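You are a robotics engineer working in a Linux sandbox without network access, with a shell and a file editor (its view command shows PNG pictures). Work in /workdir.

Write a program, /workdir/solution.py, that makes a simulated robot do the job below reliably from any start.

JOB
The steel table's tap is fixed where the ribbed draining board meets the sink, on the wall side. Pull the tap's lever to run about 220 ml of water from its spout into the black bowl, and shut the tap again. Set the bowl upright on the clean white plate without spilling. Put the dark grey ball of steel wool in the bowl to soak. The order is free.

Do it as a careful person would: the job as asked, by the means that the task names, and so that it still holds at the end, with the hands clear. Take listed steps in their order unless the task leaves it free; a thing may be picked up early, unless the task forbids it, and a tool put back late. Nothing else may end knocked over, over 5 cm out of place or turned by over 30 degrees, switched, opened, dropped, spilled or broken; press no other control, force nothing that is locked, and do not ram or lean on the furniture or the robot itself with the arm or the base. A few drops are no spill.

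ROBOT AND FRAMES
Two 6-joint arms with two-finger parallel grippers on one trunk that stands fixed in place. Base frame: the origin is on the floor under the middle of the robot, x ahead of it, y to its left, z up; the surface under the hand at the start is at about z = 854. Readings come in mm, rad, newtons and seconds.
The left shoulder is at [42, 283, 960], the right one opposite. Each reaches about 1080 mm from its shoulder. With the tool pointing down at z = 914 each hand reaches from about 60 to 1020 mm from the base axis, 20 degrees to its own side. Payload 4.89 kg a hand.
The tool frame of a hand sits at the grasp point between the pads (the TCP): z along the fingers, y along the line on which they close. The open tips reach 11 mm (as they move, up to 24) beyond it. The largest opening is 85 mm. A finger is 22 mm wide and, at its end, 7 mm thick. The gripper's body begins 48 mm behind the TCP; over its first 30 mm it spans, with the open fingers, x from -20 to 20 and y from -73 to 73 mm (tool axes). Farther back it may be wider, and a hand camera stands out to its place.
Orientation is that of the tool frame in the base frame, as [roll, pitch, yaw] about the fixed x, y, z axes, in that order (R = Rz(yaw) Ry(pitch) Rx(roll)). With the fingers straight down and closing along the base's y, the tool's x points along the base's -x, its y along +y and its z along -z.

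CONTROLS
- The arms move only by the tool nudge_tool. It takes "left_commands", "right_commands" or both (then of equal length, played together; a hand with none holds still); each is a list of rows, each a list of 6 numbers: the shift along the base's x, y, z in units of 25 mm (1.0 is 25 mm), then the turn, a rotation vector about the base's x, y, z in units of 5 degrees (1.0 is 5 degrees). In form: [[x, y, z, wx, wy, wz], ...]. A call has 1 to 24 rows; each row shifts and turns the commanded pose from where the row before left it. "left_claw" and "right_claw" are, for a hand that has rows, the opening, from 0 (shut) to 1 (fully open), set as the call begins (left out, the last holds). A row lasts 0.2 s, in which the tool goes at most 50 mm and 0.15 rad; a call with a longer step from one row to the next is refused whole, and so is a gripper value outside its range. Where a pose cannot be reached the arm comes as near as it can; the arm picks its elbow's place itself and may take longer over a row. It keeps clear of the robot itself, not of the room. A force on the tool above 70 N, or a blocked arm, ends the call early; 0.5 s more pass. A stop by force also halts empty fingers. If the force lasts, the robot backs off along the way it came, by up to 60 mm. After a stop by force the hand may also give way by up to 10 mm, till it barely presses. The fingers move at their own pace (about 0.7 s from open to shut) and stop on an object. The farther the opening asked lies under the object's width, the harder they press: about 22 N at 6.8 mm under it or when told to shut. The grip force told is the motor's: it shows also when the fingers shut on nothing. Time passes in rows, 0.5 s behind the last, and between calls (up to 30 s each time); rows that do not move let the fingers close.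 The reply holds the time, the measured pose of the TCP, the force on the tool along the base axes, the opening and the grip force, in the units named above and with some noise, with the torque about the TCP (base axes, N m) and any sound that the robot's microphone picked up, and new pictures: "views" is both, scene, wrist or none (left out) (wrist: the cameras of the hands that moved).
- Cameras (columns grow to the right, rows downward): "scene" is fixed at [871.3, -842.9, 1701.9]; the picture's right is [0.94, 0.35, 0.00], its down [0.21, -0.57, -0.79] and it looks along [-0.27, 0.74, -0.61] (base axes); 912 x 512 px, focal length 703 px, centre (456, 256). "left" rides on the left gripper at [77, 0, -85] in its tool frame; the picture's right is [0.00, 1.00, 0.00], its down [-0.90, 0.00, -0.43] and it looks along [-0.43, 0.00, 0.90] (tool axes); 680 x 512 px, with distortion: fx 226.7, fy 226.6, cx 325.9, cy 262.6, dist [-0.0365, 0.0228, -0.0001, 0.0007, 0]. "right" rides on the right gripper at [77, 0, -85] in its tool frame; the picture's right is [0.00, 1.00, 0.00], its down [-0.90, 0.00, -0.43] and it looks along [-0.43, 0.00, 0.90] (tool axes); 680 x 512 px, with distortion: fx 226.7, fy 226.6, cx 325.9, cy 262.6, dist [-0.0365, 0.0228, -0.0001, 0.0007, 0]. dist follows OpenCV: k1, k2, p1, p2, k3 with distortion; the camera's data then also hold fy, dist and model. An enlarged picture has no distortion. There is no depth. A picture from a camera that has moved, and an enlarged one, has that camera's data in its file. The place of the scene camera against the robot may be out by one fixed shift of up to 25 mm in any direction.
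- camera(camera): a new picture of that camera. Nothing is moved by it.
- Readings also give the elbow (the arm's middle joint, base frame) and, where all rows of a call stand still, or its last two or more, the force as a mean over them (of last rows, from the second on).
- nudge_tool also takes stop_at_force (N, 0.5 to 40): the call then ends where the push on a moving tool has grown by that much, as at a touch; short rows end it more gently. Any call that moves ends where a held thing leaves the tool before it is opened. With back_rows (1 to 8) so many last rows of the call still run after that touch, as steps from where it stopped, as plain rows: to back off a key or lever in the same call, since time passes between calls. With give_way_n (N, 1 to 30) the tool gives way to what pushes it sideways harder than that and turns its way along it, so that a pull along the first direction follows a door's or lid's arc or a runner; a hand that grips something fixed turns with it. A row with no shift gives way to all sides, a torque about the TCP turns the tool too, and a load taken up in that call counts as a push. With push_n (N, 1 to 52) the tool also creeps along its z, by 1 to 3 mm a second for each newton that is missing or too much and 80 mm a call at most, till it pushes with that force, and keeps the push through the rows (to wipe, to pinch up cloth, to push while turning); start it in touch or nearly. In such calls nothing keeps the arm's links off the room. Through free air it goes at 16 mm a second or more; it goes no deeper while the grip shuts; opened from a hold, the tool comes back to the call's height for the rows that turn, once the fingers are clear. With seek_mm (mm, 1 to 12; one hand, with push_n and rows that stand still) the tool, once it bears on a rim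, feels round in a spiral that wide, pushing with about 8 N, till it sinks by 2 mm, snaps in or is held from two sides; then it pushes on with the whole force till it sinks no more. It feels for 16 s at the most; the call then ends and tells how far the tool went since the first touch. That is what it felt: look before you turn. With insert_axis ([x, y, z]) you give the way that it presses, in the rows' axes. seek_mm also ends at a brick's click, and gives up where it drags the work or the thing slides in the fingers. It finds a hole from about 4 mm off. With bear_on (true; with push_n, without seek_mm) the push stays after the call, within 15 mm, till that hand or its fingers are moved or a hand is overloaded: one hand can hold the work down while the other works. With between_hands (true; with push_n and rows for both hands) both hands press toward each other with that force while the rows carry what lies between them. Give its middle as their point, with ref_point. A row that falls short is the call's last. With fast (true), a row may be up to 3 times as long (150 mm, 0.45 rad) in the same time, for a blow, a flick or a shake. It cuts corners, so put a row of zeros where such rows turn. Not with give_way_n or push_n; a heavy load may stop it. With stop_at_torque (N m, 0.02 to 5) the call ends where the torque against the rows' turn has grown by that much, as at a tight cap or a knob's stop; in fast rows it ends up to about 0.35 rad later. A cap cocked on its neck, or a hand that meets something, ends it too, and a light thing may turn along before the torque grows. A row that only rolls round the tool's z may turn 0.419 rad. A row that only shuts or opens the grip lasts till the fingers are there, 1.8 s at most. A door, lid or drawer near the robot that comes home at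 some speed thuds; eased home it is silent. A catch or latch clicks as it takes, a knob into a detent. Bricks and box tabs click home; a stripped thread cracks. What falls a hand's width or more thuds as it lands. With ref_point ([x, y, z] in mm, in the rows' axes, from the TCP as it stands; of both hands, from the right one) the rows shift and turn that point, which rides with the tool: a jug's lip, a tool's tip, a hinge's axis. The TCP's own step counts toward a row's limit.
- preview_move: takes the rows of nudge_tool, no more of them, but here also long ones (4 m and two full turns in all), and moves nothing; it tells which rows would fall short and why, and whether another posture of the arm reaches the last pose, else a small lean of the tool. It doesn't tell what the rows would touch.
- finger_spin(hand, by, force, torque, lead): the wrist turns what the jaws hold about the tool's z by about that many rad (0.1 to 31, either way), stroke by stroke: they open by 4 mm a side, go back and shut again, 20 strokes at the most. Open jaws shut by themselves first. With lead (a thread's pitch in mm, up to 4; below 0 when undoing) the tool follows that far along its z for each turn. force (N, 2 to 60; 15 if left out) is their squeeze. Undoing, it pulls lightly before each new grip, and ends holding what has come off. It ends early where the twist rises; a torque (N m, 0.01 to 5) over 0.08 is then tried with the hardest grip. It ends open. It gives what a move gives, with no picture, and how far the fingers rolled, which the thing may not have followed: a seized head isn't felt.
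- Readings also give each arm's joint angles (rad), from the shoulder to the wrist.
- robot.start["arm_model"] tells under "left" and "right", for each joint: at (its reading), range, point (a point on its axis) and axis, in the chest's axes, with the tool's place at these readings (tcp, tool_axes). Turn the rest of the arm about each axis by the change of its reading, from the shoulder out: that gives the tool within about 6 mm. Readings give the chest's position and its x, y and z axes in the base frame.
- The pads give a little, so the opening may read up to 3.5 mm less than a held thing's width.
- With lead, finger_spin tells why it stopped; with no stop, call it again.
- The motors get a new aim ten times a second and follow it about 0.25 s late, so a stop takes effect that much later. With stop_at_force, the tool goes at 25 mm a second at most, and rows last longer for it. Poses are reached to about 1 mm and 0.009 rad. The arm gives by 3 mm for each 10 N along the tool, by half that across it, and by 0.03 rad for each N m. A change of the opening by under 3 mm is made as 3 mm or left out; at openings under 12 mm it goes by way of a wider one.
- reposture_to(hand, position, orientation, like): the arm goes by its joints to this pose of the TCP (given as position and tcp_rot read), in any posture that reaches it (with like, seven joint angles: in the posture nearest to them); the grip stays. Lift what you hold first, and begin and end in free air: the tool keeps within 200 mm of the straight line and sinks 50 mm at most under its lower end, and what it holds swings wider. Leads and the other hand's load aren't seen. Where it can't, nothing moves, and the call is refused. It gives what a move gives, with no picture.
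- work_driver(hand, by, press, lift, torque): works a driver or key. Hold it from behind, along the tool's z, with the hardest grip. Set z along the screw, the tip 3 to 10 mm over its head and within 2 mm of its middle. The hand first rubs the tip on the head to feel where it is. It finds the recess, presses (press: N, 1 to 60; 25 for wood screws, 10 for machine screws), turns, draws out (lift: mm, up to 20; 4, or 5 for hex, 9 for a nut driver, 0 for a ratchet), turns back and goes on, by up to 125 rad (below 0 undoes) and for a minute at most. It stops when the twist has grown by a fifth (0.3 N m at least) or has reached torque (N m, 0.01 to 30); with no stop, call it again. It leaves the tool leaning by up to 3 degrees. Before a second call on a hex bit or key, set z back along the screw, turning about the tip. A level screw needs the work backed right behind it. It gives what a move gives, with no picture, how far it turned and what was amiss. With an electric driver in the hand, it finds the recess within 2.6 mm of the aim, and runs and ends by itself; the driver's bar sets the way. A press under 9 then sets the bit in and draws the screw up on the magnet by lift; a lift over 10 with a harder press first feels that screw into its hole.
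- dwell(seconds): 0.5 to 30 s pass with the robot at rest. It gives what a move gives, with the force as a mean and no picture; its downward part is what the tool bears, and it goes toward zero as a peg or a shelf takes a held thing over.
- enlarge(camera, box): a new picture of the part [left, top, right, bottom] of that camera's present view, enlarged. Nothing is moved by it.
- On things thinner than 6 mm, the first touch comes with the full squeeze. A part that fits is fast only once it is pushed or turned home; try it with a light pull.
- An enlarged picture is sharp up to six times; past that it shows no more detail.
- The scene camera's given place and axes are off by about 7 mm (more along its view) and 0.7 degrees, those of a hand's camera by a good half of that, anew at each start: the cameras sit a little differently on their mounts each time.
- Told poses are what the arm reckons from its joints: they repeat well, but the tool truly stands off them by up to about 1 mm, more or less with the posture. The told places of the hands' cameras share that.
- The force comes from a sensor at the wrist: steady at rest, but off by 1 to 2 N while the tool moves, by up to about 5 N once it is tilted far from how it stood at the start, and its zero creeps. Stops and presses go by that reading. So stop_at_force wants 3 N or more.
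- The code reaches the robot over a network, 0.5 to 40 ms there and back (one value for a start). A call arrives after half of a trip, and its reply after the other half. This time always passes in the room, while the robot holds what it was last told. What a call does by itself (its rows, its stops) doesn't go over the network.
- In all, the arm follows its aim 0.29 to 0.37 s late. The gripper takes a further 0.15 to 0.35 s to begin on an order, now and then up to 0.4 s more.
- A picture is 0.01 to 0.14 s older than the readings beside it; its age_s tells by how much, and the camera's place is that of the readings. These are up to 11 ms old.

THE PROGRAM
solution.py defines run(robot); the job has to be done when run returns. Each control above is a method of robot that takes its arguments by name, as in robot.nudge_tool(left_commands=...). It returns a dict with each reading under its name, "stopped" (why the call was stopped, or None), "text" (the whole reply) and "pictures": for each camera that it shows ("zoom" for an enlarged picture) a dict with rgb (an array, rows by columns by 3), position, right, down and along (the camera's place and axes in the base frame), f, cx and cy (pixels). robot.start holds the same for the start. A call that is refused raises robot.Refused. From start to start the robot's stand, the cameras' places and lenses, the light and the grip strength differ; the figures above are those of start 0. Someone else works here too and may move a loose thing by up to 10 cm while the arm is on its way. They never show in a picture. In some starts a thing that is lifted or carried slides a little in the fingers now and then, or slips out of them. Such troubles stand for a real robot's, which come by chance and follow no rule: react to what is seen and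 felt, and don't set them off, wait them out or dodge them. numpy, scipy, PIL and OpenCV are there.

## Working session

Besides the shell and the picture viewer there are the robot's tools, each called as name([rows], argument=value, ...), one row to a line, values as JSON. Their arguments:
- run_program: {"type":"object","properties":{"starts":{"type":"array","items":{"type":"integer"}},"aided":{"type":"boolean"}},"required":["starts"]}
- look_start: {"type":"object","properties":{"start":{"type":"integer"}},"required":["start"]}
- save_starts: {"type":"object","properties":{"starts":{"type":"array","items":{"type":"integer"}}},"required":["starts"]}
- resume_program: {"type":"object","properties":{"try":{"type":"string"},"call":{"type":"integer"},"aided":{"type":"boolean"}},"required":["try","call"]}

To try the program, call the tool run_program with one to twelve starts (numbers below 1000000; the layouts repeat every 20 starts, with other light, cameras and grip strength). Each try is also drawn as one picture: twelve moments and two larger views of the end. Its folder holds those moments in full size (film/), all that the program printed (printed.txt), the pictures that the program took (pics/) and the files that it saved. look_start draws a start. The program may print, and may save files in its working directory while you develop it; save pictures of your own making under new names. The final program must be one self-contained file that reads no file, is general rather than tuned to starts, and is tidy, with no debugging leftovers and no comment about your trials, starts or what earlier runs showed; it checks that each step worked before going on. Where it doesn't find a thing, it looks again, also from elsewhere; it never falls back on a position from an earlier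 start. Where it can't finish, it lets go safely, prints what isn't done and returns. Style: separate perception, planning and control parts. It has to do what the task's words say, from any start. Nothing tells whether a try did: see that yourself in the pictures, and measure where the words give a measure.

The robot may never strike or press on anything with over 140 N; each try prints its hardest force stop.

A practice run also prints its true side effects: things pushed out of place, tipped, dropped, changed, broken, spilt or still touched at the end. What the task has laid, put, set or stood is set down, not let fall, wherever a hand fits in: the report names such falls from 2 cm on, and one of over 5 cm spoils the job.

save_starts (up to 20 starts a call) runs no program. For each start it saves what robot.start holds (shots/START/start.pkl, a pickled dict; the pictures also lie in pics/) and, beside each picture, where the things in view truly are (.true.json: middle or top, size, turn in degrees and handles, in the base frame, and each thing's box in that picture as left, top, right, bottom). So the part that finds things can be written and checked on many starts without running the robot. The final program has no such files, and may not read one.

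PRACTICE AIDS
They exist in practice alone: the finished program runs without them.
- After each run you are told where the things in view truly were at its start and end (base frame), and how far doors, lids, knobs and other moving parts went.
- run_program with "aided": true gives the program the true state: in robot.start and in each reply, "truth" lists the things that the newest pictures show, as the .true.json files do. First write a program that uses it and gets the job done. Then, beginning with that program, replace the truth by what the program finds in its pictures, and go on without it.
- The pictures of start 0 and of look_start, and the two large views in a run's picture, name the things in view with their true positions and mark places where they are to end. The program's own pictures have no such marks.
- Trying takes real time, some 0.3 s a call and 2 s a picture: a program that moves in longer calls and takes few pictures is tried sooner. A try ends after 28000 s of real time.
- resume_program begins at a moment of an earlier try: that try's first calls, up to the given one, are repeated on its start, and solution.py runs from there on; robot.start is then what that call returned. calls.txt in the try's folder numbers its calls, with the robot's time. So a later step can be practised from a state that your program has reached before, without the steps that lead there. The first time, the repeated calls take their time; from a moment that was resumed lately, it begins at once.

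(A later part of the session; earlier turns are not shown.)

run_program(starts=[55,56,57,58,59,60,61,62,63,64,65,66])

```text
start 55: the program ran to its end; ended at 213 s after 170 calls; force stops 0; side effects: none; picture: runs/024_start55/film.png
truly, at the start (base frame, mm): plastic bowl middle [660.0, -100.0, 887.0], turned -90.0 degrees; side plate middle [790.0, -240.0, 864.0], turned -90.0 degrees; steel scourer middle [570.0, -290.0, 871.0], turned -90.0 degrees; paint flake middle [642.0, -216.0, 861.0], turned -16.0 degrees; paint flake middle [579.0, -212.0, 856.0], turned -69.0 degrees; plastic scraper middle [664.0, -422.0, 864.0], turned -74.0 degrees; paint flake middle [475.0, 95.0, 851.0], turned -30.0 degrees; spray button middle [734.0, 137.0, 1018.0], slid to -0.0 (shut 0.0, open 3.0); small ladle middle [713.0, -455.0, 883.0], turned -72.0 degrees; paint flake middle [581.0, -118.0, 853.0], turned -94.0 degrees; spray spout middle [821.0, 69.0, 1171.0], turned to -0.0 degrees (shut 0.0, open 75.0); large ladle middle [774.0, -477.0, 891.0], turned -72.0 degrees; spray head middle [980.0, -435.0, 1013.0], turned -90.0 degrees; spray bottle middle [980.0, -424.0, 983.0], turned -90.0 degrees; tap lever middle [855.0, -14.0, 949.0], turned to -0.0 degrees (shut 0.0, open 24.0)
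truly, at the end (base frame, mm): plastic bowl middle [788.0, -242.0, 893.0], turned -89.0 degrees; side plate middle [790.0, -240.0, 864.0], turned -90.0 degrees; steel scourer middle [786.0, -244.0, 900.0], turned -85.0 degrees; small ladle middle [713.0, -455.0, 883.0], turned -72.0 degrees; plastic scraper middle [664.0, -422.0, 864.0], turned -74.0 degrees; spray button middle [734.0, 137.0, 1018.0], slid to -0.0 (shut 0.0, open 3.0); large ladle middle [774.0, -477.0, 891.0], turned -72.0 degrees; spray head middle [980.0, -435.0, 1013.0], turned -90.0 degrees; spray bottle middle [980.0, -424.0, 983.0], turned -90.0 degrees; spray spout middle [821.0, 69.0, 1171.0], turned to -0.0 degrees (shut 0.0, open 75.0); paint flake middle [642.0, -216.0, 861.0], turned -16.0 degrees; paint flake middle [579.0, -212.0, 856.0], turned -69.0 degrees; paint flake middle [581.0, -118.0, 853.0], turned -94.0 degrees; tap lever middle [855.0, -14.0, 949.0], turned to -0.0 degrees (shut 0.0, open 24.0)
truly, parts that move: spray button slides from 0 (shut) to 3 (open) mm: -0 at the start, -0 to -0 on the way, -0 at the end; spray spout turns from 0 (shut) to 75 (open) degrees: -0 at the start, -0 to -0 on the way, -0 at the end; tap lever turns from 0 (shut) to 24 (open) degrees: -0 at the start, -0 to 6.3 on the way, -0 at the end; spray trigger turns from 0 (shut) to 20 (open) degrees: -0 at the start, -0 to -0 on the way, -0 at the end
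The bowl holds about 223 ml.
Done.

start 56: the program ran to its end; ended at 208 s after 167 calls; force stops 0; side effects: none; picture: runs/024_start56/film.png
truly, at the start (base frame, mm): plastic bowl middle [610.0, -100.0, 887.0], turned -90.0 degrees; side plate middle [740.0, -240.0, 864.0], turned -90.0 degrees; steel scourer middle [520.0, -290.0, 871.0], turned -90.0 degrees; spray button middle [684.0, 137.0, 1018.0], slid to -0.0 (shut 0.0, open 3.0); plastic scraper middle [614.0, -422.0, 864.0], turned -74.0 degrees; small ladle middle [663.0, -455.0, 883.0], turned -72.0 degrees; spray spout middle [771.0, 69.0, 1171.0], turned to -0.0 degrees (shut 0.0, open 75.0); paint flake middle [592.0, -216.0, 861.0], turned -16.0 degrees; paint flake middle [529.0, -212.0, 856.0], turned -69.0 degrees; paint flake middle [425.0, 95.0, 851.0], turned -30.0 degrees; large ladle middle [724.0, -477.0, 891.0], turned -72.0 degrees; paint flake middle [531.0, -118.0, 853.0], turned -94.0 degrees; spray head middle [930.0, -435.0, 1013.0], turned -90.0 degrees; spray trigger middle [930.0, -455.0, 1121.0], turned to -0.0 degrees (shut 0.0, open 20.0); spray bottle middle [930.0, -424.0, 983.0], turned -90.0 degrees; tap lever middle [805.0, -14.0, 949.0], turned to -0.0 degrees (shut 0.0, open 24.0)
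truly, at the end (base frame, mm): plastic bowl middle [738.0, -241.0, 893.0], turned -88.0 degrees; side plate middle [740.0, -240.0, 864.0], turned -90.0 degrees; steel scourer middle [737.0, -241.0, 901.0], turned -91.0 degrees; small ladle middle [663.0, -455.0, 883.0], turned -72.0 degrees; plastic scraper middle [614.0, -422.0, 864.0], turned -74.0 degrees; spray button middle [684.0, 137.0, 1018.0], slid to -0.0 (shut 0.0, open 3.0); large ladle middle [724.0, -477.0, 891.0], turned -72.0 degrees; spray head middle [930.0, -435.0, 1013.0], turned -90.0 degrees; spray trigger middle [930.0, -455.0, 1121.0], turned to -0.0 degrees (shut 0.0, open 20.0); spray bottle middle [930.0, -424.0, 983.0], turned -90.0 degrees; spray spout middle [771.0, 69.0, 1171.0], turned to -0.0 degrees (shut 0.0, open 75.0); paint flake middle [592.0, -216.0, 861.0], turned -16.0 degrees; paint flake middle [529.0, -212.0, 856.0], turned -69.0 degrees; paint flake middle [531.0, -118.0, 853.0], turned -94.0 degrees; tap lever middle [805.0, -14.0, 949.0], turned to -0.0 degrees (shut 0.0, open 24.0)
truly, parts that move: spray button slides from 0 (shut) to 3 (open) mm: -0 at the start, -0 to -0 on the way, -0 at the end; spray spout turns from 0 (shut) to 75 (open) degrees: -0 at the start, -0 to -0 on the way, -0 at the end; spray trigger turns from 0 (shut) to 20 (open) degrees: -0 at the start, -0 to -0 on the way, -0 at the end; tap lever turns from 0 (shut) to 24 (open) degrees: -0 at the start, -0 to 6.5 on the way, -0 at the end
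The bowl holds about 226 ml.
Done.

start 57: the program ran to its end; ended at 204 s after 167 calls; force stops 0; side effects: none; picture: runs/024_start57/film.png
truly, at the start (base frame, mm): plastic bowl middle [660.0, -50.0, 887.0], turned -90.0 degrees; side plate middle [790.0, -190.0, 864.0], turned -90.0 degrees; steel scourer middle [570.0, -240.0, 871.0], turned -90.0 degrees; spray button middle [734.0, 187.0, 1018.0], slid to -0.0 (shut 0.0, open 3.0); paint flake middle [579.0, -162.0, 856.0], turned -69.0 degrees; paint flake middle [642.0, -166.0, 861.0], turned -16.0 degrees; plastic scraper middle [664.0, -372.0, 864.0], turned -74.0 degrees; paint flake middle [475.0, 145.0, 851.0], turned -30.0 degrees; spray spout middle [821.0, 119.0, 1171.0], turned to -0.0 degrees (shut 0.0, open 75.0); paint flake middle [581.0, -68.0, 853.0], turned -94.0 degrees; small ladle middle [713.0, -405.0, 883.0], turned -72.0 degrees; large ladle middle [774.0, -427.0, 891.0], turned -72.0 degrees; tap lever middle [855.0, 36.0, 949.0], turned to -0.0 degrees (shut 0.0, open 24.0); spray head middle [980.0, -385.0, 1013.0], turned -90.0 degrees
truly, at the end (base frame, mm): plastic bowl middle [788.0, -191.0, 893.0], turned -87.0 degrees; side plate middle [790.0, -190.0, 864.0], turned -90.0 degrees; steel scourer middle [785.0, -192.0, 901.0], turned -92.0 degrees; small ladle middle [713.0, -405.0, 883.0], turned -72.0 degrees; plastic scraper middle [664.0, -372.0, 864.0], turned -74.0 degrees; spray button middle [734.0, 187.0, 1018.0], slid to -0.0 (shut 0.0, open 3.0); large ladle middle [774.0, -427.0, 891.0], turned -72.0 degrees; spray head middle [980.0, -385.0, 1013.0], turned -90.0 degrees; spray bottle middle [980.0, -374.0, 983.0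], turned -90.0 degrees; spray spout middle [821.0, 119.0, 1171.0], turned to -0.0 degrees (shut 0.0, open 75.0); paint flake middle [642.0, -166.0, 861.0], turned -16.0 degrees; paint flake middle [579.0, -162.0, 856.0], turned -69.0 degrees; paint flake middle [581.0, -68.0, 853.0], turned -94.0 degrees; tap lever middle [855.0, 36.0, 949.0], turned to -0.0 degrees (shut 0.0, open 24.0)
truly, parts that move: spray button slides from 0 (shut) to 3 (open) mm: -0 at the start, -0 to -0 on the way, -0 at the end; spray spout turns from 0 (shut) to 75 (open) degrees: -0 at the start, -0 to -0 on the way, -0 at the end; tap lever turns from 0 (shut) to 24 (open) degrees: -0 at the start, -0 to 6.8 on the way, -0 at the end; spray trigger turns from 0 (shut) to 20 (open) degrees: -0 at the start, -0 to -0 on the way, -0 at the end
The bowl holds about 226 ml.
Done.

start 58: the program ran to its end; ended at 202 s after 165 calls; force stops 0; side effects: none; picture: runs/024_start58/film.png
truly, at the start (base frame, mm): plastic bowl middle [610.0, 0.0, 887.0], turned -90.0 degrees; side plate middle [740.0, -140.0, 864.0], turned -90.0 degrees; steel scourer middle [520.0, -190.0, 871.0], turned -90.0 degrees; spray button middle [684.0, 237.0, 1018.0], slid to -0.0 (shut 0.0, open 3.0); spray spout middle [771.0, 169.0, 1171.0], turned to -0.0 degrees (shut 0.0, open 75.0); plastic scraper middle [614.0, -322.0, 864.0], turned -74.0 degrees; paint flake middle [529.0, -112.0, 856.0], turned -69.0 degrees; paint flake middle [592.0, -116.0, 861.0], turned -16.0 degrees; small ladle middle [663.0, -355.0, 883.0], turned -72.0 degrees; paint flake middle [425.0, 195.0, 851.0], turned -30.0 degrees; large ladle middle [724.0, -377.0, 891.0], turned -72.0 degrees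; paint flake middle [531.0, -18.0, 853.0], turned -94.0 degrees; spray head middle [930.0, -335.0, 1013.0], turned -90.0 degrees; spray trigger middle [930.0, -355.0, 1121.0], turned to -0.0 degrees (shut 0.0, open 20.0); tap lever middle [805.0, 86.0, 949.0], turned to -0.0 degrees (shut 0.0, open 24.0); spray bottle middle [930.0, -324.0, 983.0], turned -90.0 degrees
truly, at the end (base frame, mm): plastic bowl middle [739.0, -143.0, 893.0], turned -87.0 degrees; side plate middle [740.0, -140.0, 864.0], turned -90.0 degrees; steel scourer middle [738.0, -144.0, 901.0], turned -91.0 degrees; small ladle middle [663.0, -355.0, 883.0], turned -72.0 degrees; plastic scraper middle [614.0, -322.0, 864.0], turned -74.0 degrees; spray button middle [684.0, 237.0, 1018.0], slid to -0.0 (shut 0.0, open 3.0); large ladle middle [724.0, -377.0, 891.0], turned -72.0 degrees; spray head middle [930.0, -335.0, 1013.0], turned -90.0 degrees; spray trigger middle [930.0, -355.0, 1121.0], turned to -0.0 degrees (shut 0.0, open 20.0); spray bottle middle [930.0, -324.0, 983.0], turned -90.0 degrees; spray spout middle [771.0, 169.0, 1171.0], turned to -0.0 degrees (shut 0.0, open 75.0); paint flake middle [592.0, -116.0, 861.0], turned -16.0 degrees; paint flake middle [529.0, -112.0, 856.0], turned -69.0 degrees; paint flake middle [531.0, -18.0, 853.0], turned -94.0 degrees; tap lever middle [805.0, 86.0, 949.0], turned to -0.0 degrees (shut 0.0, open 24.0)
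truly, parts that move: spray button slides from 0 (shut) to 3 (open) mm: -0 at the start, -0 to -0 on the way, -0 at the end; spray spout turns from 0 (shut) to 75 (open) degrees: -0 at the start, -0 to -0 on the way, -0 at the end; spray trigger turns from 0 (shut) to 20 (open) degrees: -0 at the start, -0 to -0 on the way, -0 at the end; tap lever turns from 0 (shut) to 24 (open) degrees: -0 at the start, -0 to 6.3 on the way, -0 at the end
The bowl holds about 229 ml.
Done.

start 59: the program ran to its end; ended at 213 s after 169 calls; force stops 0; side effects: none; picture: runs/024_start59/film.png
truly, at the start (base frame, mm): plastic bowl middle [660.0, -100.0, 887.0], turned -90.0 degrees; side plate middle [790.0, -240.0, 864.0], turned -90.0 degrees; steel scourer middle [570.0, -290.0, 871.0], turned -90.0 degrees; paint flake middle [579.0, -212.0, 856.0], turned -69.0 degrees; paint flake middle [642.0, -216.0, 861.0], turned -16.0 degrees; spray button middle [734.0, 137.0, 1018.0], slid to -0.0 (shut 0.0, open 3.0); plastic scraper middle [664.0, -421.0, 864.0], turned -74.0 degrees; spray spout middle [821.0, 69.0, 1171.0], turned to -0.0 degrees (shut 0.0, open 75.0); small ladle middle [713.0, -455.0, 883.0], turned -72.0 degrees
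truly, at the end (base frame, mm): plastic bowl middle [789.0, -240.0, 893.0], turned -87.0 degrees; side plate middle [790.0, -240.0, 864.0], turned -90.0 degrees; steel scourer middle [786.0, -242.0, 901.0], turned -91.0 degrees; small ladle middle [713.0, -455.0, 883.0], turned -72.0 degrees; plastic scraper middle [664.0, -421.0, 864.0], turned -74.0 degrees; spray button middle [734.0, 137.0, 1018.0], slid to -0.0 (shut 0.0, open 3.0); large ladle middle [774.0, -477.0, 891.0], turned -72.0 degrees; spray head middle [980.0, -435.0, 1013.0], turned -90.0 degrees; spray trigger middle [980.0, -455.0, 1121.0], turned to -0.0 degrees (shut 0.0, open 20.0); spray bottle middle [980.0, -424.0, 983.0], turned -90.0 degrees; spray spout middle [821.0, 69.0, 1171.0], turned to -0.0 degrees (shut 0.0, open 75.0); paint flake middle [642.0, -216.0, 861.0], turned -16.0 degrees; paint flake middle [579.0, -212.0, 856.0], turned -69.0 degrees; paint flake middle [581.0, -118.0, 853.0], turned -94.0 degrees; tap lever middle [855.0, -14.0, 949.0], turned to -0.0 degrees (shut 0.0, open 24.0)
truly, parts that move: spray button slides from 0 (shut) to 3 (open) mm: -0 at the start, -0 to -0 on the way, -0 at the end; spray spout turns from 0 (shut) to 75 (open) degrees: -0 at the start, -0 to -0 on the way, -0 at the end; tap lever turns from 0 (shut) to 24 (open) degrees: -0 at the start, -0 to 6.3 on the way, -0 at the end; spray trigger turns from 0 (shut) to 20 (open) degrees: -0 at the start, -0 to -0 on the way, -0 at the end
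The bowl holds about 223 ml.
Done.

start 60: the program ran to its end; ended at 202 s after 165 calls; force stops 0; side effects: none; picture: runs/024_start60/film.png
truly, at the start (base frame, mm): plastic bowl middle [560.0, 50.0, 887.0], turned -90.0 degrees; side plate middle [690.0, -90.0, 864.0], turned -90.0 degrees; steel scourer middle [470.0, -140.0, 871.0], turned -90.0 degrees; spray button middle [634.0, 287.0, 1018.0], slid to -0.0 (shut 0.0, open 3.0); spray spout middle [721.0, 219.0, 1171.0], turned to -0.0 degrees (shut 0.0, open 75.0); paint flake middle [375.0, 245.0, 851.0], turned -30.0 degrees; plastic scraper middle [564.0, -272.0, 864.0], turned -74.0 degrees; paint flake middle [542.0, -66.0, 861.0], turned -16.0 degrees; tap lever middle [755.0, 136.0, 949.0], turned to -0.0 degrees (shut 0.0, open 24.0); paint flake middle [479.0, -62.0, 856.0], turned -69.0 degrees; small ladle middle [613.0, -305.0, 883.0], turned -72.0 degrees; paint flake middle [481.0, 32.0, 853.0], turned -94.0 degrees; spray head middle [880.0, -285.0, 1013.0], turned -90.0 degrees; spray trigger middle [880.0, -305.0, 1121.0], turned to -0.0 degrees (shut 0.0, open 20.0); large ladle middle [674.0, -327.0, 891.0], turned -72.0 degrees; spray bottle middle [880.0, -274.0, 983.0], turned -90.0 degrees
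truly, at the end (base frame, mm): plastic bowl middle [688.0, -91.0, 893.0], turned -88.0 degrees; side plate middle [690.0, -90.0, 864.0], turned -90.0 degrees; steel scourer middle [686.0, -92.0, 900.0], turned -92.0 degrees; small ladle middle [613.0, -305.0, 883.0], turned -72.0 degrees; plastic scraper middle [564.0, -272.0, 864.0], turned -74.0 degrees; spray button middle [634.0, 287.0, 1018.0], slid to -0.0 (shut 0.0, open 3.0); large ladle middle [674.0, -327.0, 891.0], turned -72.0 degrees; spray head middle [880.0, -285.0, 1013.0], turned -90.0 degrees; spray bottle middle [880.0, -274.0, 983.0], turned -90.0 degrees; spray spout middle [721.0, 219.0, 1171.0], turned to -0.0 degrees (shut 0.0, open 75.0); paint flake middle [542.0, -66.0, 861.0], turned -16.0 degrees; paint flake middle [479.0, -62.0, 856.0], turned -69.0 degrees; paint flake middle [481.0, 32.0, 853.0], turned -94.0 degrees; tap lever middle [755.0, 136.0, 949.0], turned to -0.0 degrees (shut 0.0, open 24.0)
truly, parts that move: spray button slides from 0 (shut) to 3 (open) mm: -0 at the start, -0 to -0 on the way, -0 at the end; spray spout turns from 0 (shut) to 75 (open) degrees: -0 at the start, -0 to -0 on the way, -0 at the end; tap lever turns from 0 (shut) to 24 (open) degrees: -0 at the start, -0 to 7.2 on the way, -0 at the end; spray trigger turns from 0 (shut) to 20 (open) degrees: -0 at the start, -0 to -0 on the way, -0 at the end
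The bowl holds about 220 ml.
Done.

start 61: the program ran to its end; ended at 216 s after 188 calls; force stops 0; side effects: none; picture: runs/024_start61/film.png
truly, at the start (base frame, mm): plastic bowl middle [710.0, -100.0, 887.0], turned -90.0 degrees; side plate middle [840.0, -240.0, 864.0], turned -90.0 degrees; steel scourer middle [620.0, -290.0, 871.0], turned -90.0 degrees; spray button middle [784.0, 137.0, 1018.0], slid to -0.0 (shut 0.0, open 3.0); spray spout middle [871.0, 69.0, 1171.0], turned to -0.0 degrees (shut 0.0, open 75.0); paint flake middle [629.0, -212.0, 856.0], turned -69.0 degrees; plastic scraper middle [714.0, -422.0, 864.0], turned -74.0 degrees; paint flake middle [631.0, -118.0, 853.0], turned -94.0 degrees; paint flake middle [692.0, -216.0, 861.0], turned -16.0 degrees; small ladle middle [763.0, -455.0, 883.0], turned -72.0 degrees; tap lever middle [905.0, -14.0, 949.0], turned to -0.0 degrees (shut 0.0, open 24.0)
truly, at the end (base frame, mm): plastic bowl middle [838.0, -240.0, 893.0], turned -89.0 degrees; side plate middle [840.0, -240.0, 864.0], turned -90.0 degrees; steel scourer middle [834.0, -241.0, 906.0], turned -92.0 degrees; small ladle middle [763.0, -455.0, 883.0], turned -72.0 degrees; plastic scraper middle [714.0, -422.0, 864.0], turned -74.0 degrees; spray button middle [784.0, 137.0, 1018.0], slid to -0.0 (shut 0.0, open 3.0); large ladle middle [824.0, -477.0, 891.0], turned -72.0 degrees; spray head middle [1030.0, -435.0, 1013.0], turned -90.0 degrees; spray trigger middle [1030.0, -455.0, 1121.0], turned to -0.0 degrees (shut 0.0, open 20.0); spray bottle middle [1030.0, -424.0, 983.0], turned -90.0 degrees; spray spout middle [871.0, 69.0, 1171.0], turned to -0.0 degrees (shut 0.0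, open 75.0); paint flake middle [692.0, -216.0, 861.0], turned -16.0 degrees; paint flake middle [629.0, -212.0, 856.0], turned -69.0 degrees; paint flake middle [631.0, -118.0, 853.0], turned -94.0 degrees; tap lever middle [905.0, -14.0, 949.0], turned to -0.0 degrees (shut 0.0, open 24.0)
truly, parts that move: spray button slides from 0 (shut) to 3 (open) mm: -0 at the start, -0 to -0 on the way, -0 at the end; spray spout turns from 0 (shut) to 75 (open) degrees: -0 at the start, -0 to -0 on the way, -0 at the end; tap lever turns from 0 (shut) to 24 (open) degrees: -0 at the start, -0 to 6.9 on the way, -0 at the end; spray trigger turns from 0 (shut) to 20 (open) degrees: -0 at the start, -0 to -0 on the way, -0 at the end
The bowl holds about 230 ml.
Done.

start 62: the program ran to its end; ended at 207 s after 165 calls; force stops 0; side effects: none; picture: runs/024_start62/film.png
truly, at the start (base frame, mm): plastic bowl middle [560.0, -150.0, 887.0], turned -90.0 degrees; side plate middle [690.0, -290.0, 864.0], turned -90.0 degrees; steel scourer middle [470.0, -340.0, 871.0], turned -90.0 degrees; spray button middle [634.0, 87.0, 1018.0], slid to -0.0 (shut 0.0, open 3.0); spray spout middle [721.0, 19.0, 1171.0], turned to -0.0 degrees (shut 0.0, open 75.0); tap lever middle [755.0, -64.0, 949.0], turned to -0.0 degrees (shut 0.0, open 24.0); paint flake middle [375.0, 45.0, 851.0], turned -30.0 degrees; paint flake middle [479.0, -262.0, 856.0], turned -69.0 degrees; paint flake middle [542.0, -266.0, 861.0], turned -16.0 degrees; plastic scraper middle [564.0, -471.0, 864.0], turned -74.0 degrees; paint flake middle [481.0, -168.0, 853.0], turned -94.0 degrees; paint flake middle [790.0, -83.0, 852.0], turned -58.0 degrees; small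 ladle middle [613.0, -505.0, 883.0], turned -72.0 degrees
truly, at the end (base frame, mm): plastic bowl middle [687.0, -292.0, 893.0], turned -87.0 degrees; side plate middle [690.0, -290.0, 864.0], turned -90.0 degrees; steel scourer middle [686.0, -293.0, 901.0], turned -91.0 degrees; small ladle middle [613.0, -505.0, 883.0], turned -72.0 degrees; plastic scraper middle [564.0, -471.0, 864.0], turned -74.0 degrees; spray button middle [634.0, 87.0, 1018.0], slid to -0.0 (shut 0.0, open 3.0); large ladle middle [674.0, -527.0, 891.0], turned -72.0 degrees; spray head middle [880.0, -485.0, 1013.0], turned -90.0 degrees; spray trigger middle [880.0, -505.0, 1121.0], turned to -0.0 degrees (shut 0.0, open 20.0); spray bottle middle [880.0, -474.0, 983.0], turned -90.0 degrees; spray spout middle [721.0, 19.0, 1171.0], turned to -0.0 degrees (shut 0.0, open 75.0); paint flake middle [542.0, -266.0, 861.0], turned -16.0 degrees; paint flake middle [479.0, -262.0, 856.0], turned -69.0 degrees; paint flake middle [481.0, -168.0, 853.0], turned -94.0 degrees; tap lever middle [755.0, -64.0, 949.0], turned to -0.0 degrees (shut 0.0, open 24.0)
truly, parts that move: spray button slides from 0 (shut) to 3 (open) mm: -0 at the start, -0 to -0 on the way, -0 at the end; spray spout turns from 0 (shut) to 75 (open) degrees: -0 at the start, -0 to -0 on the way, -0 at the end; tap lever turns from 0 (shut) to 24 (open) degrees: -0 at the start, -0 to 6.5 on the way, -0 at the end; spray trigger turns from 0 (shut) to 20 (open) degrees: -0 at the start, -0 to -0 on the way, -0 at the end
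The bowl holds about 226 ml.
Done.

start 63: the program ran to its end; ended at 214 s after 168 calls; force stops 0; side effects: none; picture: runs/024_start63/film.png
truly, at the start (base frame, mm): plastic bowl middle [610.0, -150.0, 887.0], turned -90.0 degrees; side plate middle [740.0, -290.0, 864.0], turned -90.0 degrees; steel scourer middle [520.0, -340.0, 871.0], turned -90.0 degrees; spray button middle [684.0, 87.0, 1018.0], slid to -0.0 (shut 0.0, open 3.0); paint flake middle [425.0, 45.0, 851.0], turned -30.0 degrees; spray spout middle [771.0, 19.0, 1171.0], turned to -0.0 degrees (shut 0.0, open 75.0); paint flake middle [529.0, -262.0, 856.0], turned -69.0 degrees; paint flake middle [592.0, -266.0, 861.0], turned -16.0 degrees; paint flake middle [531.0, -168.0, 853.0], turned -94.0 degrees; plastic scraper middle [614.0, -471.0, 864.0], turned -74.0 degrees; tap lever middle [805.0, -64.0, 949.0], turned to -0.0 degrees (shut 0.0, open 24.0); small ladle middle [663.0, -505.0, 883.0], turned -72.0 degrees
truly, at the end (base frame, mm): plastic bowl middle [740.0, -291.0, 893.0], turned -87.0 degrees; side plate middle [740.0, -290.0, 864.0], turned -90.0 degrees; steel scourer middle [738.0, -292.0, 901.0], turned -88.0 degrees; small ladle middle [663.0, -505.0, 883.0], turned -72.0 degrees; plastic scraper middle [614.0, -471.0, 864.0], turned -74.0 degrees; spray button middle [684.0, 87.0, 1018.0], slid to -0.0 (shut 0.0, open 3.0); large ladle middle [724.0, -527.0, 891.0], turned -72.0 degrees; spray head middle [930.0, -485.0, 1013.0], turned -90.0 degrees; spray trigger middle [930.0, -505.0, 1121.0], turned to -0.0 degrees (shut 0.0, open 20.0); spray bottle middle [930.0, -474.0, 983.0], turned -90.0 degrees; spray spout middle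 [771.0, 19.0, 1171.0], turned to -0.0 degrees (shut 0.0, open 75.0); paint flake middle [592.0, -266.0, 861.0], turned -16.0 degrees; paint flake middle [529.0, -262.0, 856.0], turned -69.0 degrees; paint flake middle [531.0, -168.0, 853.0], turned -94.0 degrees; tap lever middle [805.0, -64.0, 949.0], turned to -0.0 degrees (shut 0.0, open 24.0)
truly, parts that move: spray button slides from 0 (shut) to 3 (open) mm: -0 at the start, -0 to -0 on the way, -0 at the end; spray spout turns from 0 (shut) to 75 (open) degrees: -0 at the start, -0 to -0 on the way, -0 at the end; tap lever turns from 0 (shut) to 24 (open) degrees: -0 at the start, -0 to 6.7 on the way, -0 at the end; spray trigger turns from 0 (shut) to 20 (open) degrees: -0 at the start, -0 to -0 on the way, -0 at the end
The bowl holds about 229 ml.
Done.

start 64: the program ran to its end; ended at 222 s after 173 calls; force stops 0; side effects: none; picture: runs/024_start64/film.png
truly, at the start (base frame, mm): plastic bowl middle [610.0, -100.0, 887.0], turned -90.0 degrees; side plate middle [740.0, -240.0, 864.0], turned -90.0 degrees; steel scourer middle [520.0, -290.0, 871.0], turned -90.0 degrees; spray button middle [684.0, 137.0, 1018.0], slid to -0.0 (shut 0.0, open 3.0); spray spout middle [771.0, 69.0, 1171.0], turned to -0.0 degrees (shut 0.0, open 75.0); paint flake middle [529.0, -212.0, 856.0], turned -69.0 degrees; paint flake middle [592.0, -216.0, 861.0], turned -16.0 degrees; paint flake middle [531.0, -118.0, 853.0], turned -94.0 degrees; paint flake middle [425.0, 95.0, 851.0], turned -30.0 degrees; plastic scraper middle [614.0, -422.0, 864.0], turned -74.0 degrees; small ladle middle [663.0, -455.0, 883.0], turned -72.0 degrees; tap lever middle [805.0, -14.0, 949.0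], turned to -0.0 degrees (shut 0.0, open 24.0); large ladle middle [724.0, -477.0, 891.0], turned -72.0 degrees
truly, at the end (base frame, mm): plastic bowl middle [738.0, -242.0, 893.0], turned -86.0 degrees; side plate middle [740.0, -240.0, 864.0], turned -90.0 degrees; steel scourer middle [735.0, -243.0, 900.0], turned -91.0 degrees; small ladle middle [663.0, -455.0, 883.0], turned -72.0 degrees; plastic scraper middle [614.0, -422.0, 864.0], turned -74.0 degrees; spray button middle [684.0, 137.0, 1018.0], slid to -0.0 (shut 0.0, open 3.0); large ladle middle [724.0, -477.0, 891.0], turned -72.0 degrees; spray head middle [930.0, -435.0, 1013.0], turned -90.0 degrees; spray trigger middle [930.0, -455.0, 1121.0], turned to -0.0 degrees (shut 0.0, open 20.0); spray bottle middle [930.0, -424.0, 983.0], turned -90.0 degrees; spray spout middle [771.0, 69.0, 1171.0], turned to -0.0 degrees (shut 0.0, open 75.0); paint flake middle [592.0, -216.0, 861.0], turned -16.0 degrees; paint flake middle [529.0, -212.0, 856.0], turned -69.0 degrees; paint flake middle [531.0, -118.0, 853.0], turned -94.0 degrees; tap lever middle [805.0, -14.0, 949.0], turned to -0.0 degrees (shut 0.0, open 24.0)
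truly, parts that move: spray button slides from 0 (shut) to 3 (open) mm: -0 at the start, -0 to -0 on the way, -0 at the end; spray spout turns from 0 (shut) to 75 (open) degrees: -0 at the start, -0 to -0 on the way, -0 at the end; tap lever turns from 0 (shut) to 24 (open) degrees: -0 at the start, -0 to 6.2 on the way, -0 at the end; spray trigger turns from 0 (shut) to 20 (open) degrees: -0 at the start, -0 to -0 on the way, -0 at the end
The bowl holds about 223 ml.
Done.

start 65: the program ran to its end; ended at 209 s after 165 calls; force stops 0; side effects: none; picture: runs/024_start65/film.png
truly, at the start (base frame, mm): plastic bowl middle [660.0, -50.0, 887.0], turned -90.0 degrees; side plate middle [790.0, -190.0, 864.0], turned -90.0 degrees; steel scourer middle [570.0, -240.0, 871.0], turned -90.0 degrees; spray button middle [734.0, 187.0, 1018.0], slid to -0.0 (shut 0.0, open 3.0); plastic scraper middle [664.0, -372.0, 864.0], turned -74.0 degrees; spray spout middle [821.0, 119.0, 1171.0], turned to -0.0 degrees (shut 0.0, open 75.0); paint flake middle [579.0, -162.0, 856.0], turned -69.0 degrees; paint flake middle [642.0, -166.0, 861.0], turned -16.0 degrees; paint flake middle [475.0, 145.0, 851.0], turned -30.0 degrees; small ladle middle [713.0, -405.0, 883.0], turned -72.0 degrees; paint flake middle [581.0, -68.0, 853.0], turned -94.0 degrees; large ladle middle [774.0, -427.0, 891.0], turned -72.0 degrees; spray head middle [980.0, -385.0, 1013.0], turned -90.0 degrees; spray trigger middle [980.0, -405.0, 1121.0], turned to -0.0 degrees (shut 0.0, open 20.0); tap lever middle [855.0, 36.0, 949.0], turned to -0.0 degrees (shut 0.0, open 24.0)
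truly, at the end (base frame, mm): plastic bowl middle [787.0, -190.0, 893.0], turned -88.0 degrees; side plate middle [790.0, -190.0, 864.0], turned -90.0 degrees; steel scourer middle [785.0, -190.0, 900.0], turned -90.0 degrees; small ladle middle [713.0, -405.0, 883.0], turned -72.0 degrees; plastic scraper middle [664.0, -372.0, 864.0], turned -74.0 degrees; spray button middle [734.0, 187.0, 1018.0], slid to -0.0 (shut 0.0, open 3.0); large ladle middle [774.0, -427.0, 891.0], turned -72.0 degrees; spray head middle [980.0, -385.0, 1013.0], turned -90.0 degrees; spray trigger middle [980.0, -405.0, 1121.0], turned to -0.0 degrees (shut 0.0, open 20.0); spray bottle middle [980.0, -374.0, 983.0], turned -90.0 degrees; spray spout middle [821.0, 119.0, 1171.0], turned to -0.0 degrees (shut 0.0, open 75.0); paint flake middle [642.0, -166.0, 861.0], turned -16.0 degrees; paint flake middle [579.0, -162.0, 856.0], turned -69.0 degrees; paint flake middle [581.0, -68.0, 853.0], turned -94.0 degrees; tap lever middle [855.0, 36.0, 949.0], turned to -0.0 degrees (shut 0.0, open 24.0)
truly, parts that move: spray button slides from 0 (shut) to 3 (open) mm: -0 at the start, -0 to -0 on the way, -0 at the end; spray spout turns from 0 (shut) to 75 (open) degrees: -0 at the start, -0 to -0 on the way, -0 at the end; spray trigger turns from 0 (shut) to 20 (open) degrees: -0 at the start, -0 to -0 on the way, -0 at the end; tap lever turns from 0 (shut) to 24 (open) degrees: -0 at the start, -0 to 6.6 on the way, -0 at the end
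The bowl holds about 223 ml.
Done.

start 66: the program ran to its end; ended at 200 s after 161 calls; force stops 0; side effects: none; picture: runs/024_start66/film.png
truly, at the start (base frame, mm): plastic bowl middle [610.0, 0.0, 887.0], turned -90.0 degrees; side plate middle [740.0, -140.0, 864.0], turned -90.0 degrees; steel scourer middle [520.0, -190.0, 871.0], turned -90.0 degrees; spray button middle [684.0, 237.0, 1018.0], slid to -0.0 (shut 0.0, open 3.0); spray spout middle [771.0, 169.0, 1171.0], turned to -0.0 degrees (shut 0.0, open 75.0); paint flake middle [529.0, -112.0, 856.0], turned -69.0 degrees; tap lever middle [805.0, 86.0, 949.0], turned to -0.0 degrees (shut 0.0, open 24.0); paint flake middle [592.0, -116.0, 861.0], turned -16.0 degrees; paint flake middle [531.0, -18.0, 853.0], turned -94.0 degrees; plastic scraper middle [614.0, -322.0, 864.0], turned -74.0 degrees
truly, at the end (base frame, mm): plastic bowl middle [740.0, -142.0, 893.0], turned -87.0 degrees; side plate middle [740.0, -140.0, 864.0], turned -90.0 degrees; steel scourer middle [736.0, -143.0, 900.0], turned -91.0 degrees; small ladle middle [663.0, -355.0, 883.0], turned -72.0 degrees; plastic scraper middle [614.0, -322.0, 864.0], turned -74.0 degrees; spray button middle [684.0, 237.0, 1018.0], slid to -0.0 (shut 0.0, open 3.0); large ladle middle [724.0, -377.0, 891.0], turned -72.0 degrees; spray head middle [930.0, -335.0, 1013.0], turned -90.0 degrees; spray bottle middle [930.0, -324.0, 983.0], turned -90.0 degrees; spray spout middle [771.0, 169.0, 1171.0], turned to -0.0 degrees (shut 0.0, open 75.0); paint flake middle [592.0, -116.0, 861.0], turned -16.0 degrees; paint flake middle [529.0, -112.0, 856.0], turned -69.0 degrees; paint flake middle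 [531.0, -18.0, 853.0], turned -94.0 degrees; tap lever middle [805.0, 86.0, 949.0], turned to -0.0 degrees (shut 0.0, open 24.0)
truly, parts that move: spray button slides from 0 (shut) to 3 (open) mm: -0 at the start, -0 to -0 on the way, -0 at the end; spray spout turns from 0 (shut) to 75 (open) degrees: -0 at the start, -0 to -0 on the way, -0 at the end; tap lever turns from 0 (shut) to 24 (open) degrees: -0 at the start, -0 to 6.8 on the way, -0 at the end; spray trigger turns from 0 (shut) to 20 (open) degrees: -0 at the start, -0 to -0 on the way, -0 at the end
The bowl holds about 223 ml.
Done.
```

```bash
cd /workdir/dev; python3 x3.py '024_*'; python3 x20.py 024_start61; sed -n 55,130p ../runs/024_start61/calls.txt | cut -c1-150
```

```text
024_start55 level [226. 226. 229. 220. 233. 220. 223.] median 226.0 depth 32.0 dwells 34
024_start56 level [229. 223. 226. 223. 229. 236. 233.] median 229.0 depth 29.0 dwells 35
024_start57 level [223. 216. 226. 229. 229. 223. 226.] median 226.0 depth 26.0 dwells 35
024_start58 level [236. 236. 233. 229. 226. 226. 226.] median 229.0 depth 37.0 dwells 34
024_start59 level [229. 226. 223. 223. 223. 229. 226.] median 226.0 depth 32.0 dwells 36
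024_start60 level [226. 223. 223. 229. 220. 226. 216.] median 223.0 depth 33.0 dwells 34
024_start61 level [316. 280. 302. 287. 287. 309. 302.] median 302.0 depth 32.0 dwells 45
024_start62 level [226. 239. 239. 229. 243. 239. 239.] median 239.0 depth 35.0 dwells 34
024_start63 level [233. 229. 223. 229. 239. 233. 229.] median 229.0 depth 36.0 dwells 33
024_start64 level [229. 226. 226. 213. 223. 223. 226.] median 226.0 depth 34.0 dwells 34
024_start65 level [239. 229. 233. 246. 236. 233. 233.] median 233.0 depth 34.0 dwells 34
024_start66 level [233. 223. 220. 216. 216. 216. 223.] median 220.0 depth 29.0 dwells 32
234.02820023723277 20.896291108561346
024_start61 46
s/030_left.png tcp [641. -62. 909.] held [ -0.6 -52.1  79.4] depth 35.5 bowl [ 709. -101.  855.] tilt 0.1
s/032_left.png tcp [641. -62. 909.] held [ -2.4 -52.3  79.6] depth 35.2 bowl [710. -99. 855.] tilt 0.6
s/034_left.png tcp [641. -62. 948.] held [ -2.  -51.7  80.1] depth 34.5 bowl [710. -99. 893.] tilt 0.8
s/037_left.png tcp [606. -61. 949.] held [ -2.2 -52.3  80.7] depth 34.2 bowl [675. -98. 894.] tilt 0.4
s/039_left.png tcp [607.  19. 949.] held [ -2.1 -51.6  80.2] depth 34.4 bowl [674. -19. 894.] tilt 0.5
s/041_left.png tcp [607.  97. 949.] held [ -2.7 -51.7  80.5] depth 34.2 bowl [675.  60. 893.] tilt 0.2
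s/044_left.png tcp [607. 176. 949.] held [ -2.6 -51.7  80.3] depth 34.5 bowl [675. 138. 893.] tilt 0.3
s/046_left.png tcp [607. 175. 934.] held [ -2.9 -51.2  79.1] depth 35.7 bowl [674. 138. 880.] tilt 0.3
s/048_left.png tcp [670. 176. 933.] held [ -2.5 -51.7  80.2] depth 34.4 bowl [737. 138. 878.] tilt 0.4
s/051_left.png tcp [733. 175. 934.] held [ -2.5 -51.5  80.2] depth 34.4 bowl [801. 137. 878.] tilt 0.1
s/064_left.png tcp [733. 175. 934.] held [ -3.1 -50.8  78.4] depth 36.9 bowl [800. 139. 880.] tilt 0.7
s/067_left.png tcp [733. 175. 934.] held [ -3.  -50.6  78.1] depth 37.2 bowl [799. 139. 880.] tilt 0.8
s/069_left.png tcp [733. 175. 934.] held [ -2.  -52.2  81.1] depth 33.7 bowl [801. 137. 878.] tilt 1.0
s/071_left.png tcp [733. 175. 934.] held [ -3.2 -51.8  79.3] depth 35.8 bowl [801. 138. 879.] tilt 0.4
s/073_left.png tcp [733. 175. 934.] held [ -2.6 -52.1  80.3] depth 34.7 bowl [801. 137. 878.] tilt 0.5
s/075_left.png tcp [733. 175. 934.] held [ -3.  -51.3  79.1] depth 35.7 bowl [800. 138. 879.] tilt 0.6
s/078_left.png tcp [733. 175. 934.] held [ -3.1 -51.6  79.2] depth 36.0 bowl [801. 138. 879.] tilt 0.6
s/080_left.png tcp [733. 175. 934.] held [ -6.3 -52.   94.1] depth 20.7 bowl [807. 138. 865.] tilt 1.1
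s/082_left.png tcp [733. 175. 934.] held [ -4.2 -51.9  88.1] depth 26.9 bowl [804. 138. 871.] tilt 0.6
s/084_left.png tcp [733. 175. 933.] held [ -4.5 -52.2  88. ] depth 26.9 bowl [805. 138. 871.] tilt 0.5
s/086_left.png tcp [733. 175. 933.] held [ -2.4 -51.1  80. ] depth 35.2 bowl [800. 138. 878.] tilt 1.5
s/096_left.png tcp [733. 175. 933.] held [ -2.5 -51.5  80.7] depth 34.0 bowl [800. 137. 877.] tilt 0.3
s/097_left.png tcp [733. 175. 933.] held [ -2.  -52.5  82.5] depth 31.9 bowl [802. 136. 876.] tilt 0.5
s/101_left.png tcp [733. 175. 933.] held [ -2.7 -51.5  80.8] depth 34.0 bowl [800. 138. 877.] tilt 0.4
s/104_left.png tcp [733. 175. 933.] held [ -2.7 -51.5  80.9] depth 33.9 bowl [801. 138. 877.] tilt 0.4
s/106_left.png tcp [733. 175. 933.] held [ -0.3 -52.   72.9] depth 42.0 bowl [797. 137. 884.] tilt 0.5
s/115_left.png tcp [733. 175. 933.] held [ -2.5 -52.1  82.3] depth 32.4 bowl [801. 137. 876.] tilt 0.4
s/116_left.png tcp [733. 175. 933.] held [ -2.4 -52.2  82.4] depth 32.3 bowl [801. 137. 876.] tilt 0.4
s/128_left.png tcp [669. 175. 937.] held [ -2.4 -51.8  81.9] depth 32.9 bowl [737. 137. 880.] tilt 0.3
s/131_left.png tcp [605. 174. 936.] held [ -2.1 -52.3  82.7] depth 32.0 bowl [675. 136. 879.] tilt 0.5
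s/133_left.png tcp [606. 174. 951.] held [ -3.1 -51.7  81.1] depth 34.1 bowl [675. 137. 895.] tilt 0.7
s/135_left.png tcp [605.  95. 949.] held [ -2.6 -52.3  82.6] depth 32.0 bowl [675.  57. 893.] tilt 1.0
s/137_left.png tcp [605.  17. 951.] held [ -2.  -52.2  82.4] depth 32.3 bowl [675. -21. 894.] tilt 0.2
s/140_left.png tcp [605. -61. 950.] held [ -2.1 -52.2  82.4] depth 32.4 bowl [674. -99. 893.] tilt 0.2
s/143_left.png tcp [ 660. -109.  951.] held [ -2.2 -51.   81.1] depth 33.8 bowl [ 728. -146.  895.] tilt 0.4
s/145_left.png tcp [ 715. -158.  950.] held [ -4.7 -51.9  79.4] depth 35.3 bowl [ 785. -193.  896.] tilt 2.0
s/147_left.png tcp [ 771. -207.  948.] held [ -2.4 -52.4  82.1] depth 32.5 bowl [ 839. -247.  891.] tilt 1.7
s/148_left.png tcp [ 771. -207.  948.] held [ -2.3 -52.4  82.1] depth 32.6 bowl [ 839. -247.  891.] tilt 1.8
s/152_left.png tcp [ 770. -204.  951.] held [ -2.2 -51.8  82. ] depth 32.9 bowl [ 838. -242.  893.] tilt 0.4
s/153_left.png tcp [ 770. -204.  951.] held [ -2.1 -51.8  82. ] depth 32.9 bowl [ 838. -242.  893.] tilt 0.4
s/156_left.png tcp [ 770. -204.  932.] held [ -2.3 -52.3  82.9] depth 31.8 bowl [ 839. -243.  875.] tilt 0.3
55 75.0 s camera
56 76.0 s dwell
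57 76.0 s camera
58 77.1 s dwell
59 77.1 s camera
60 78.1 s dwell
61 78.1 s camera
62 79.2 s dwell
63 79.2 s camera
64 80.2 s dwell
65 80.2 s camera
66 81.2 s dwell
67 81.2 s camera
68 82.3 s dwell
69 82.3 s camera
70 83.3 s dwell
71 83.3 s camera
72 84.3 s dwell
73 84.3 s camera
74 85.7 s nudge_tool
75 86.7 s dwell
76 87.7 s dwell
77 88.7 s dwell
78 89.7 s dwell
79 90.7 s dwell
80 91.7 s dwell
81 91.7 s camera
82 91.8 s camera
83 93.0 s dwell
84 94.0 s nudge_tool
85 95.0 s dwell
86 95.0 s camera
87 96.0 s dwell
88 96.0 s camera
89 97.0 s dwell
90 97.0 s camera
91 99.0 s nudge_tool
92 100.0 s dwell
93 101.0 s dwell
94 102.0 s dwell
95 103.0 s dwell
96 104.0 s dwell
97 105.0 s dwell
98 105.0 s camera
99 105.1 s camera
100 107.9 s nudge_tool
101 110.1 s nudge_tool
102 113.0 s nudge_tool
103 114.0 s dwell
104 115.0 s dwell
105 116.1 s dwell
106 117.1 s dwell
107 118.1 s dwell
108 119.8 s nudge_tool
109 119.8 s camera
110 121.9 s nudge_tool
111 121.9 s camera
112 123.3 s nudge_tool
113 123.3 s camera
114 125.5 s nudge_tool
115 125.5 s camera
116 127.7 s nudge_tool
117 127.7 s camera
118 129.9 s nudge_tool
119 129.9 s camera
120 130.2 s camera
121 132.1 s nudge_tool
122 132.1 s camera
123 134.2 s nudge_tool
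124 134.2 s camera
125 136.4 s nudge_tool
126 136.4 s camera
127 136.7 s camera
128 136.7 s camera
129 138.0 s nudge_tool
130 138.0 s camera
```

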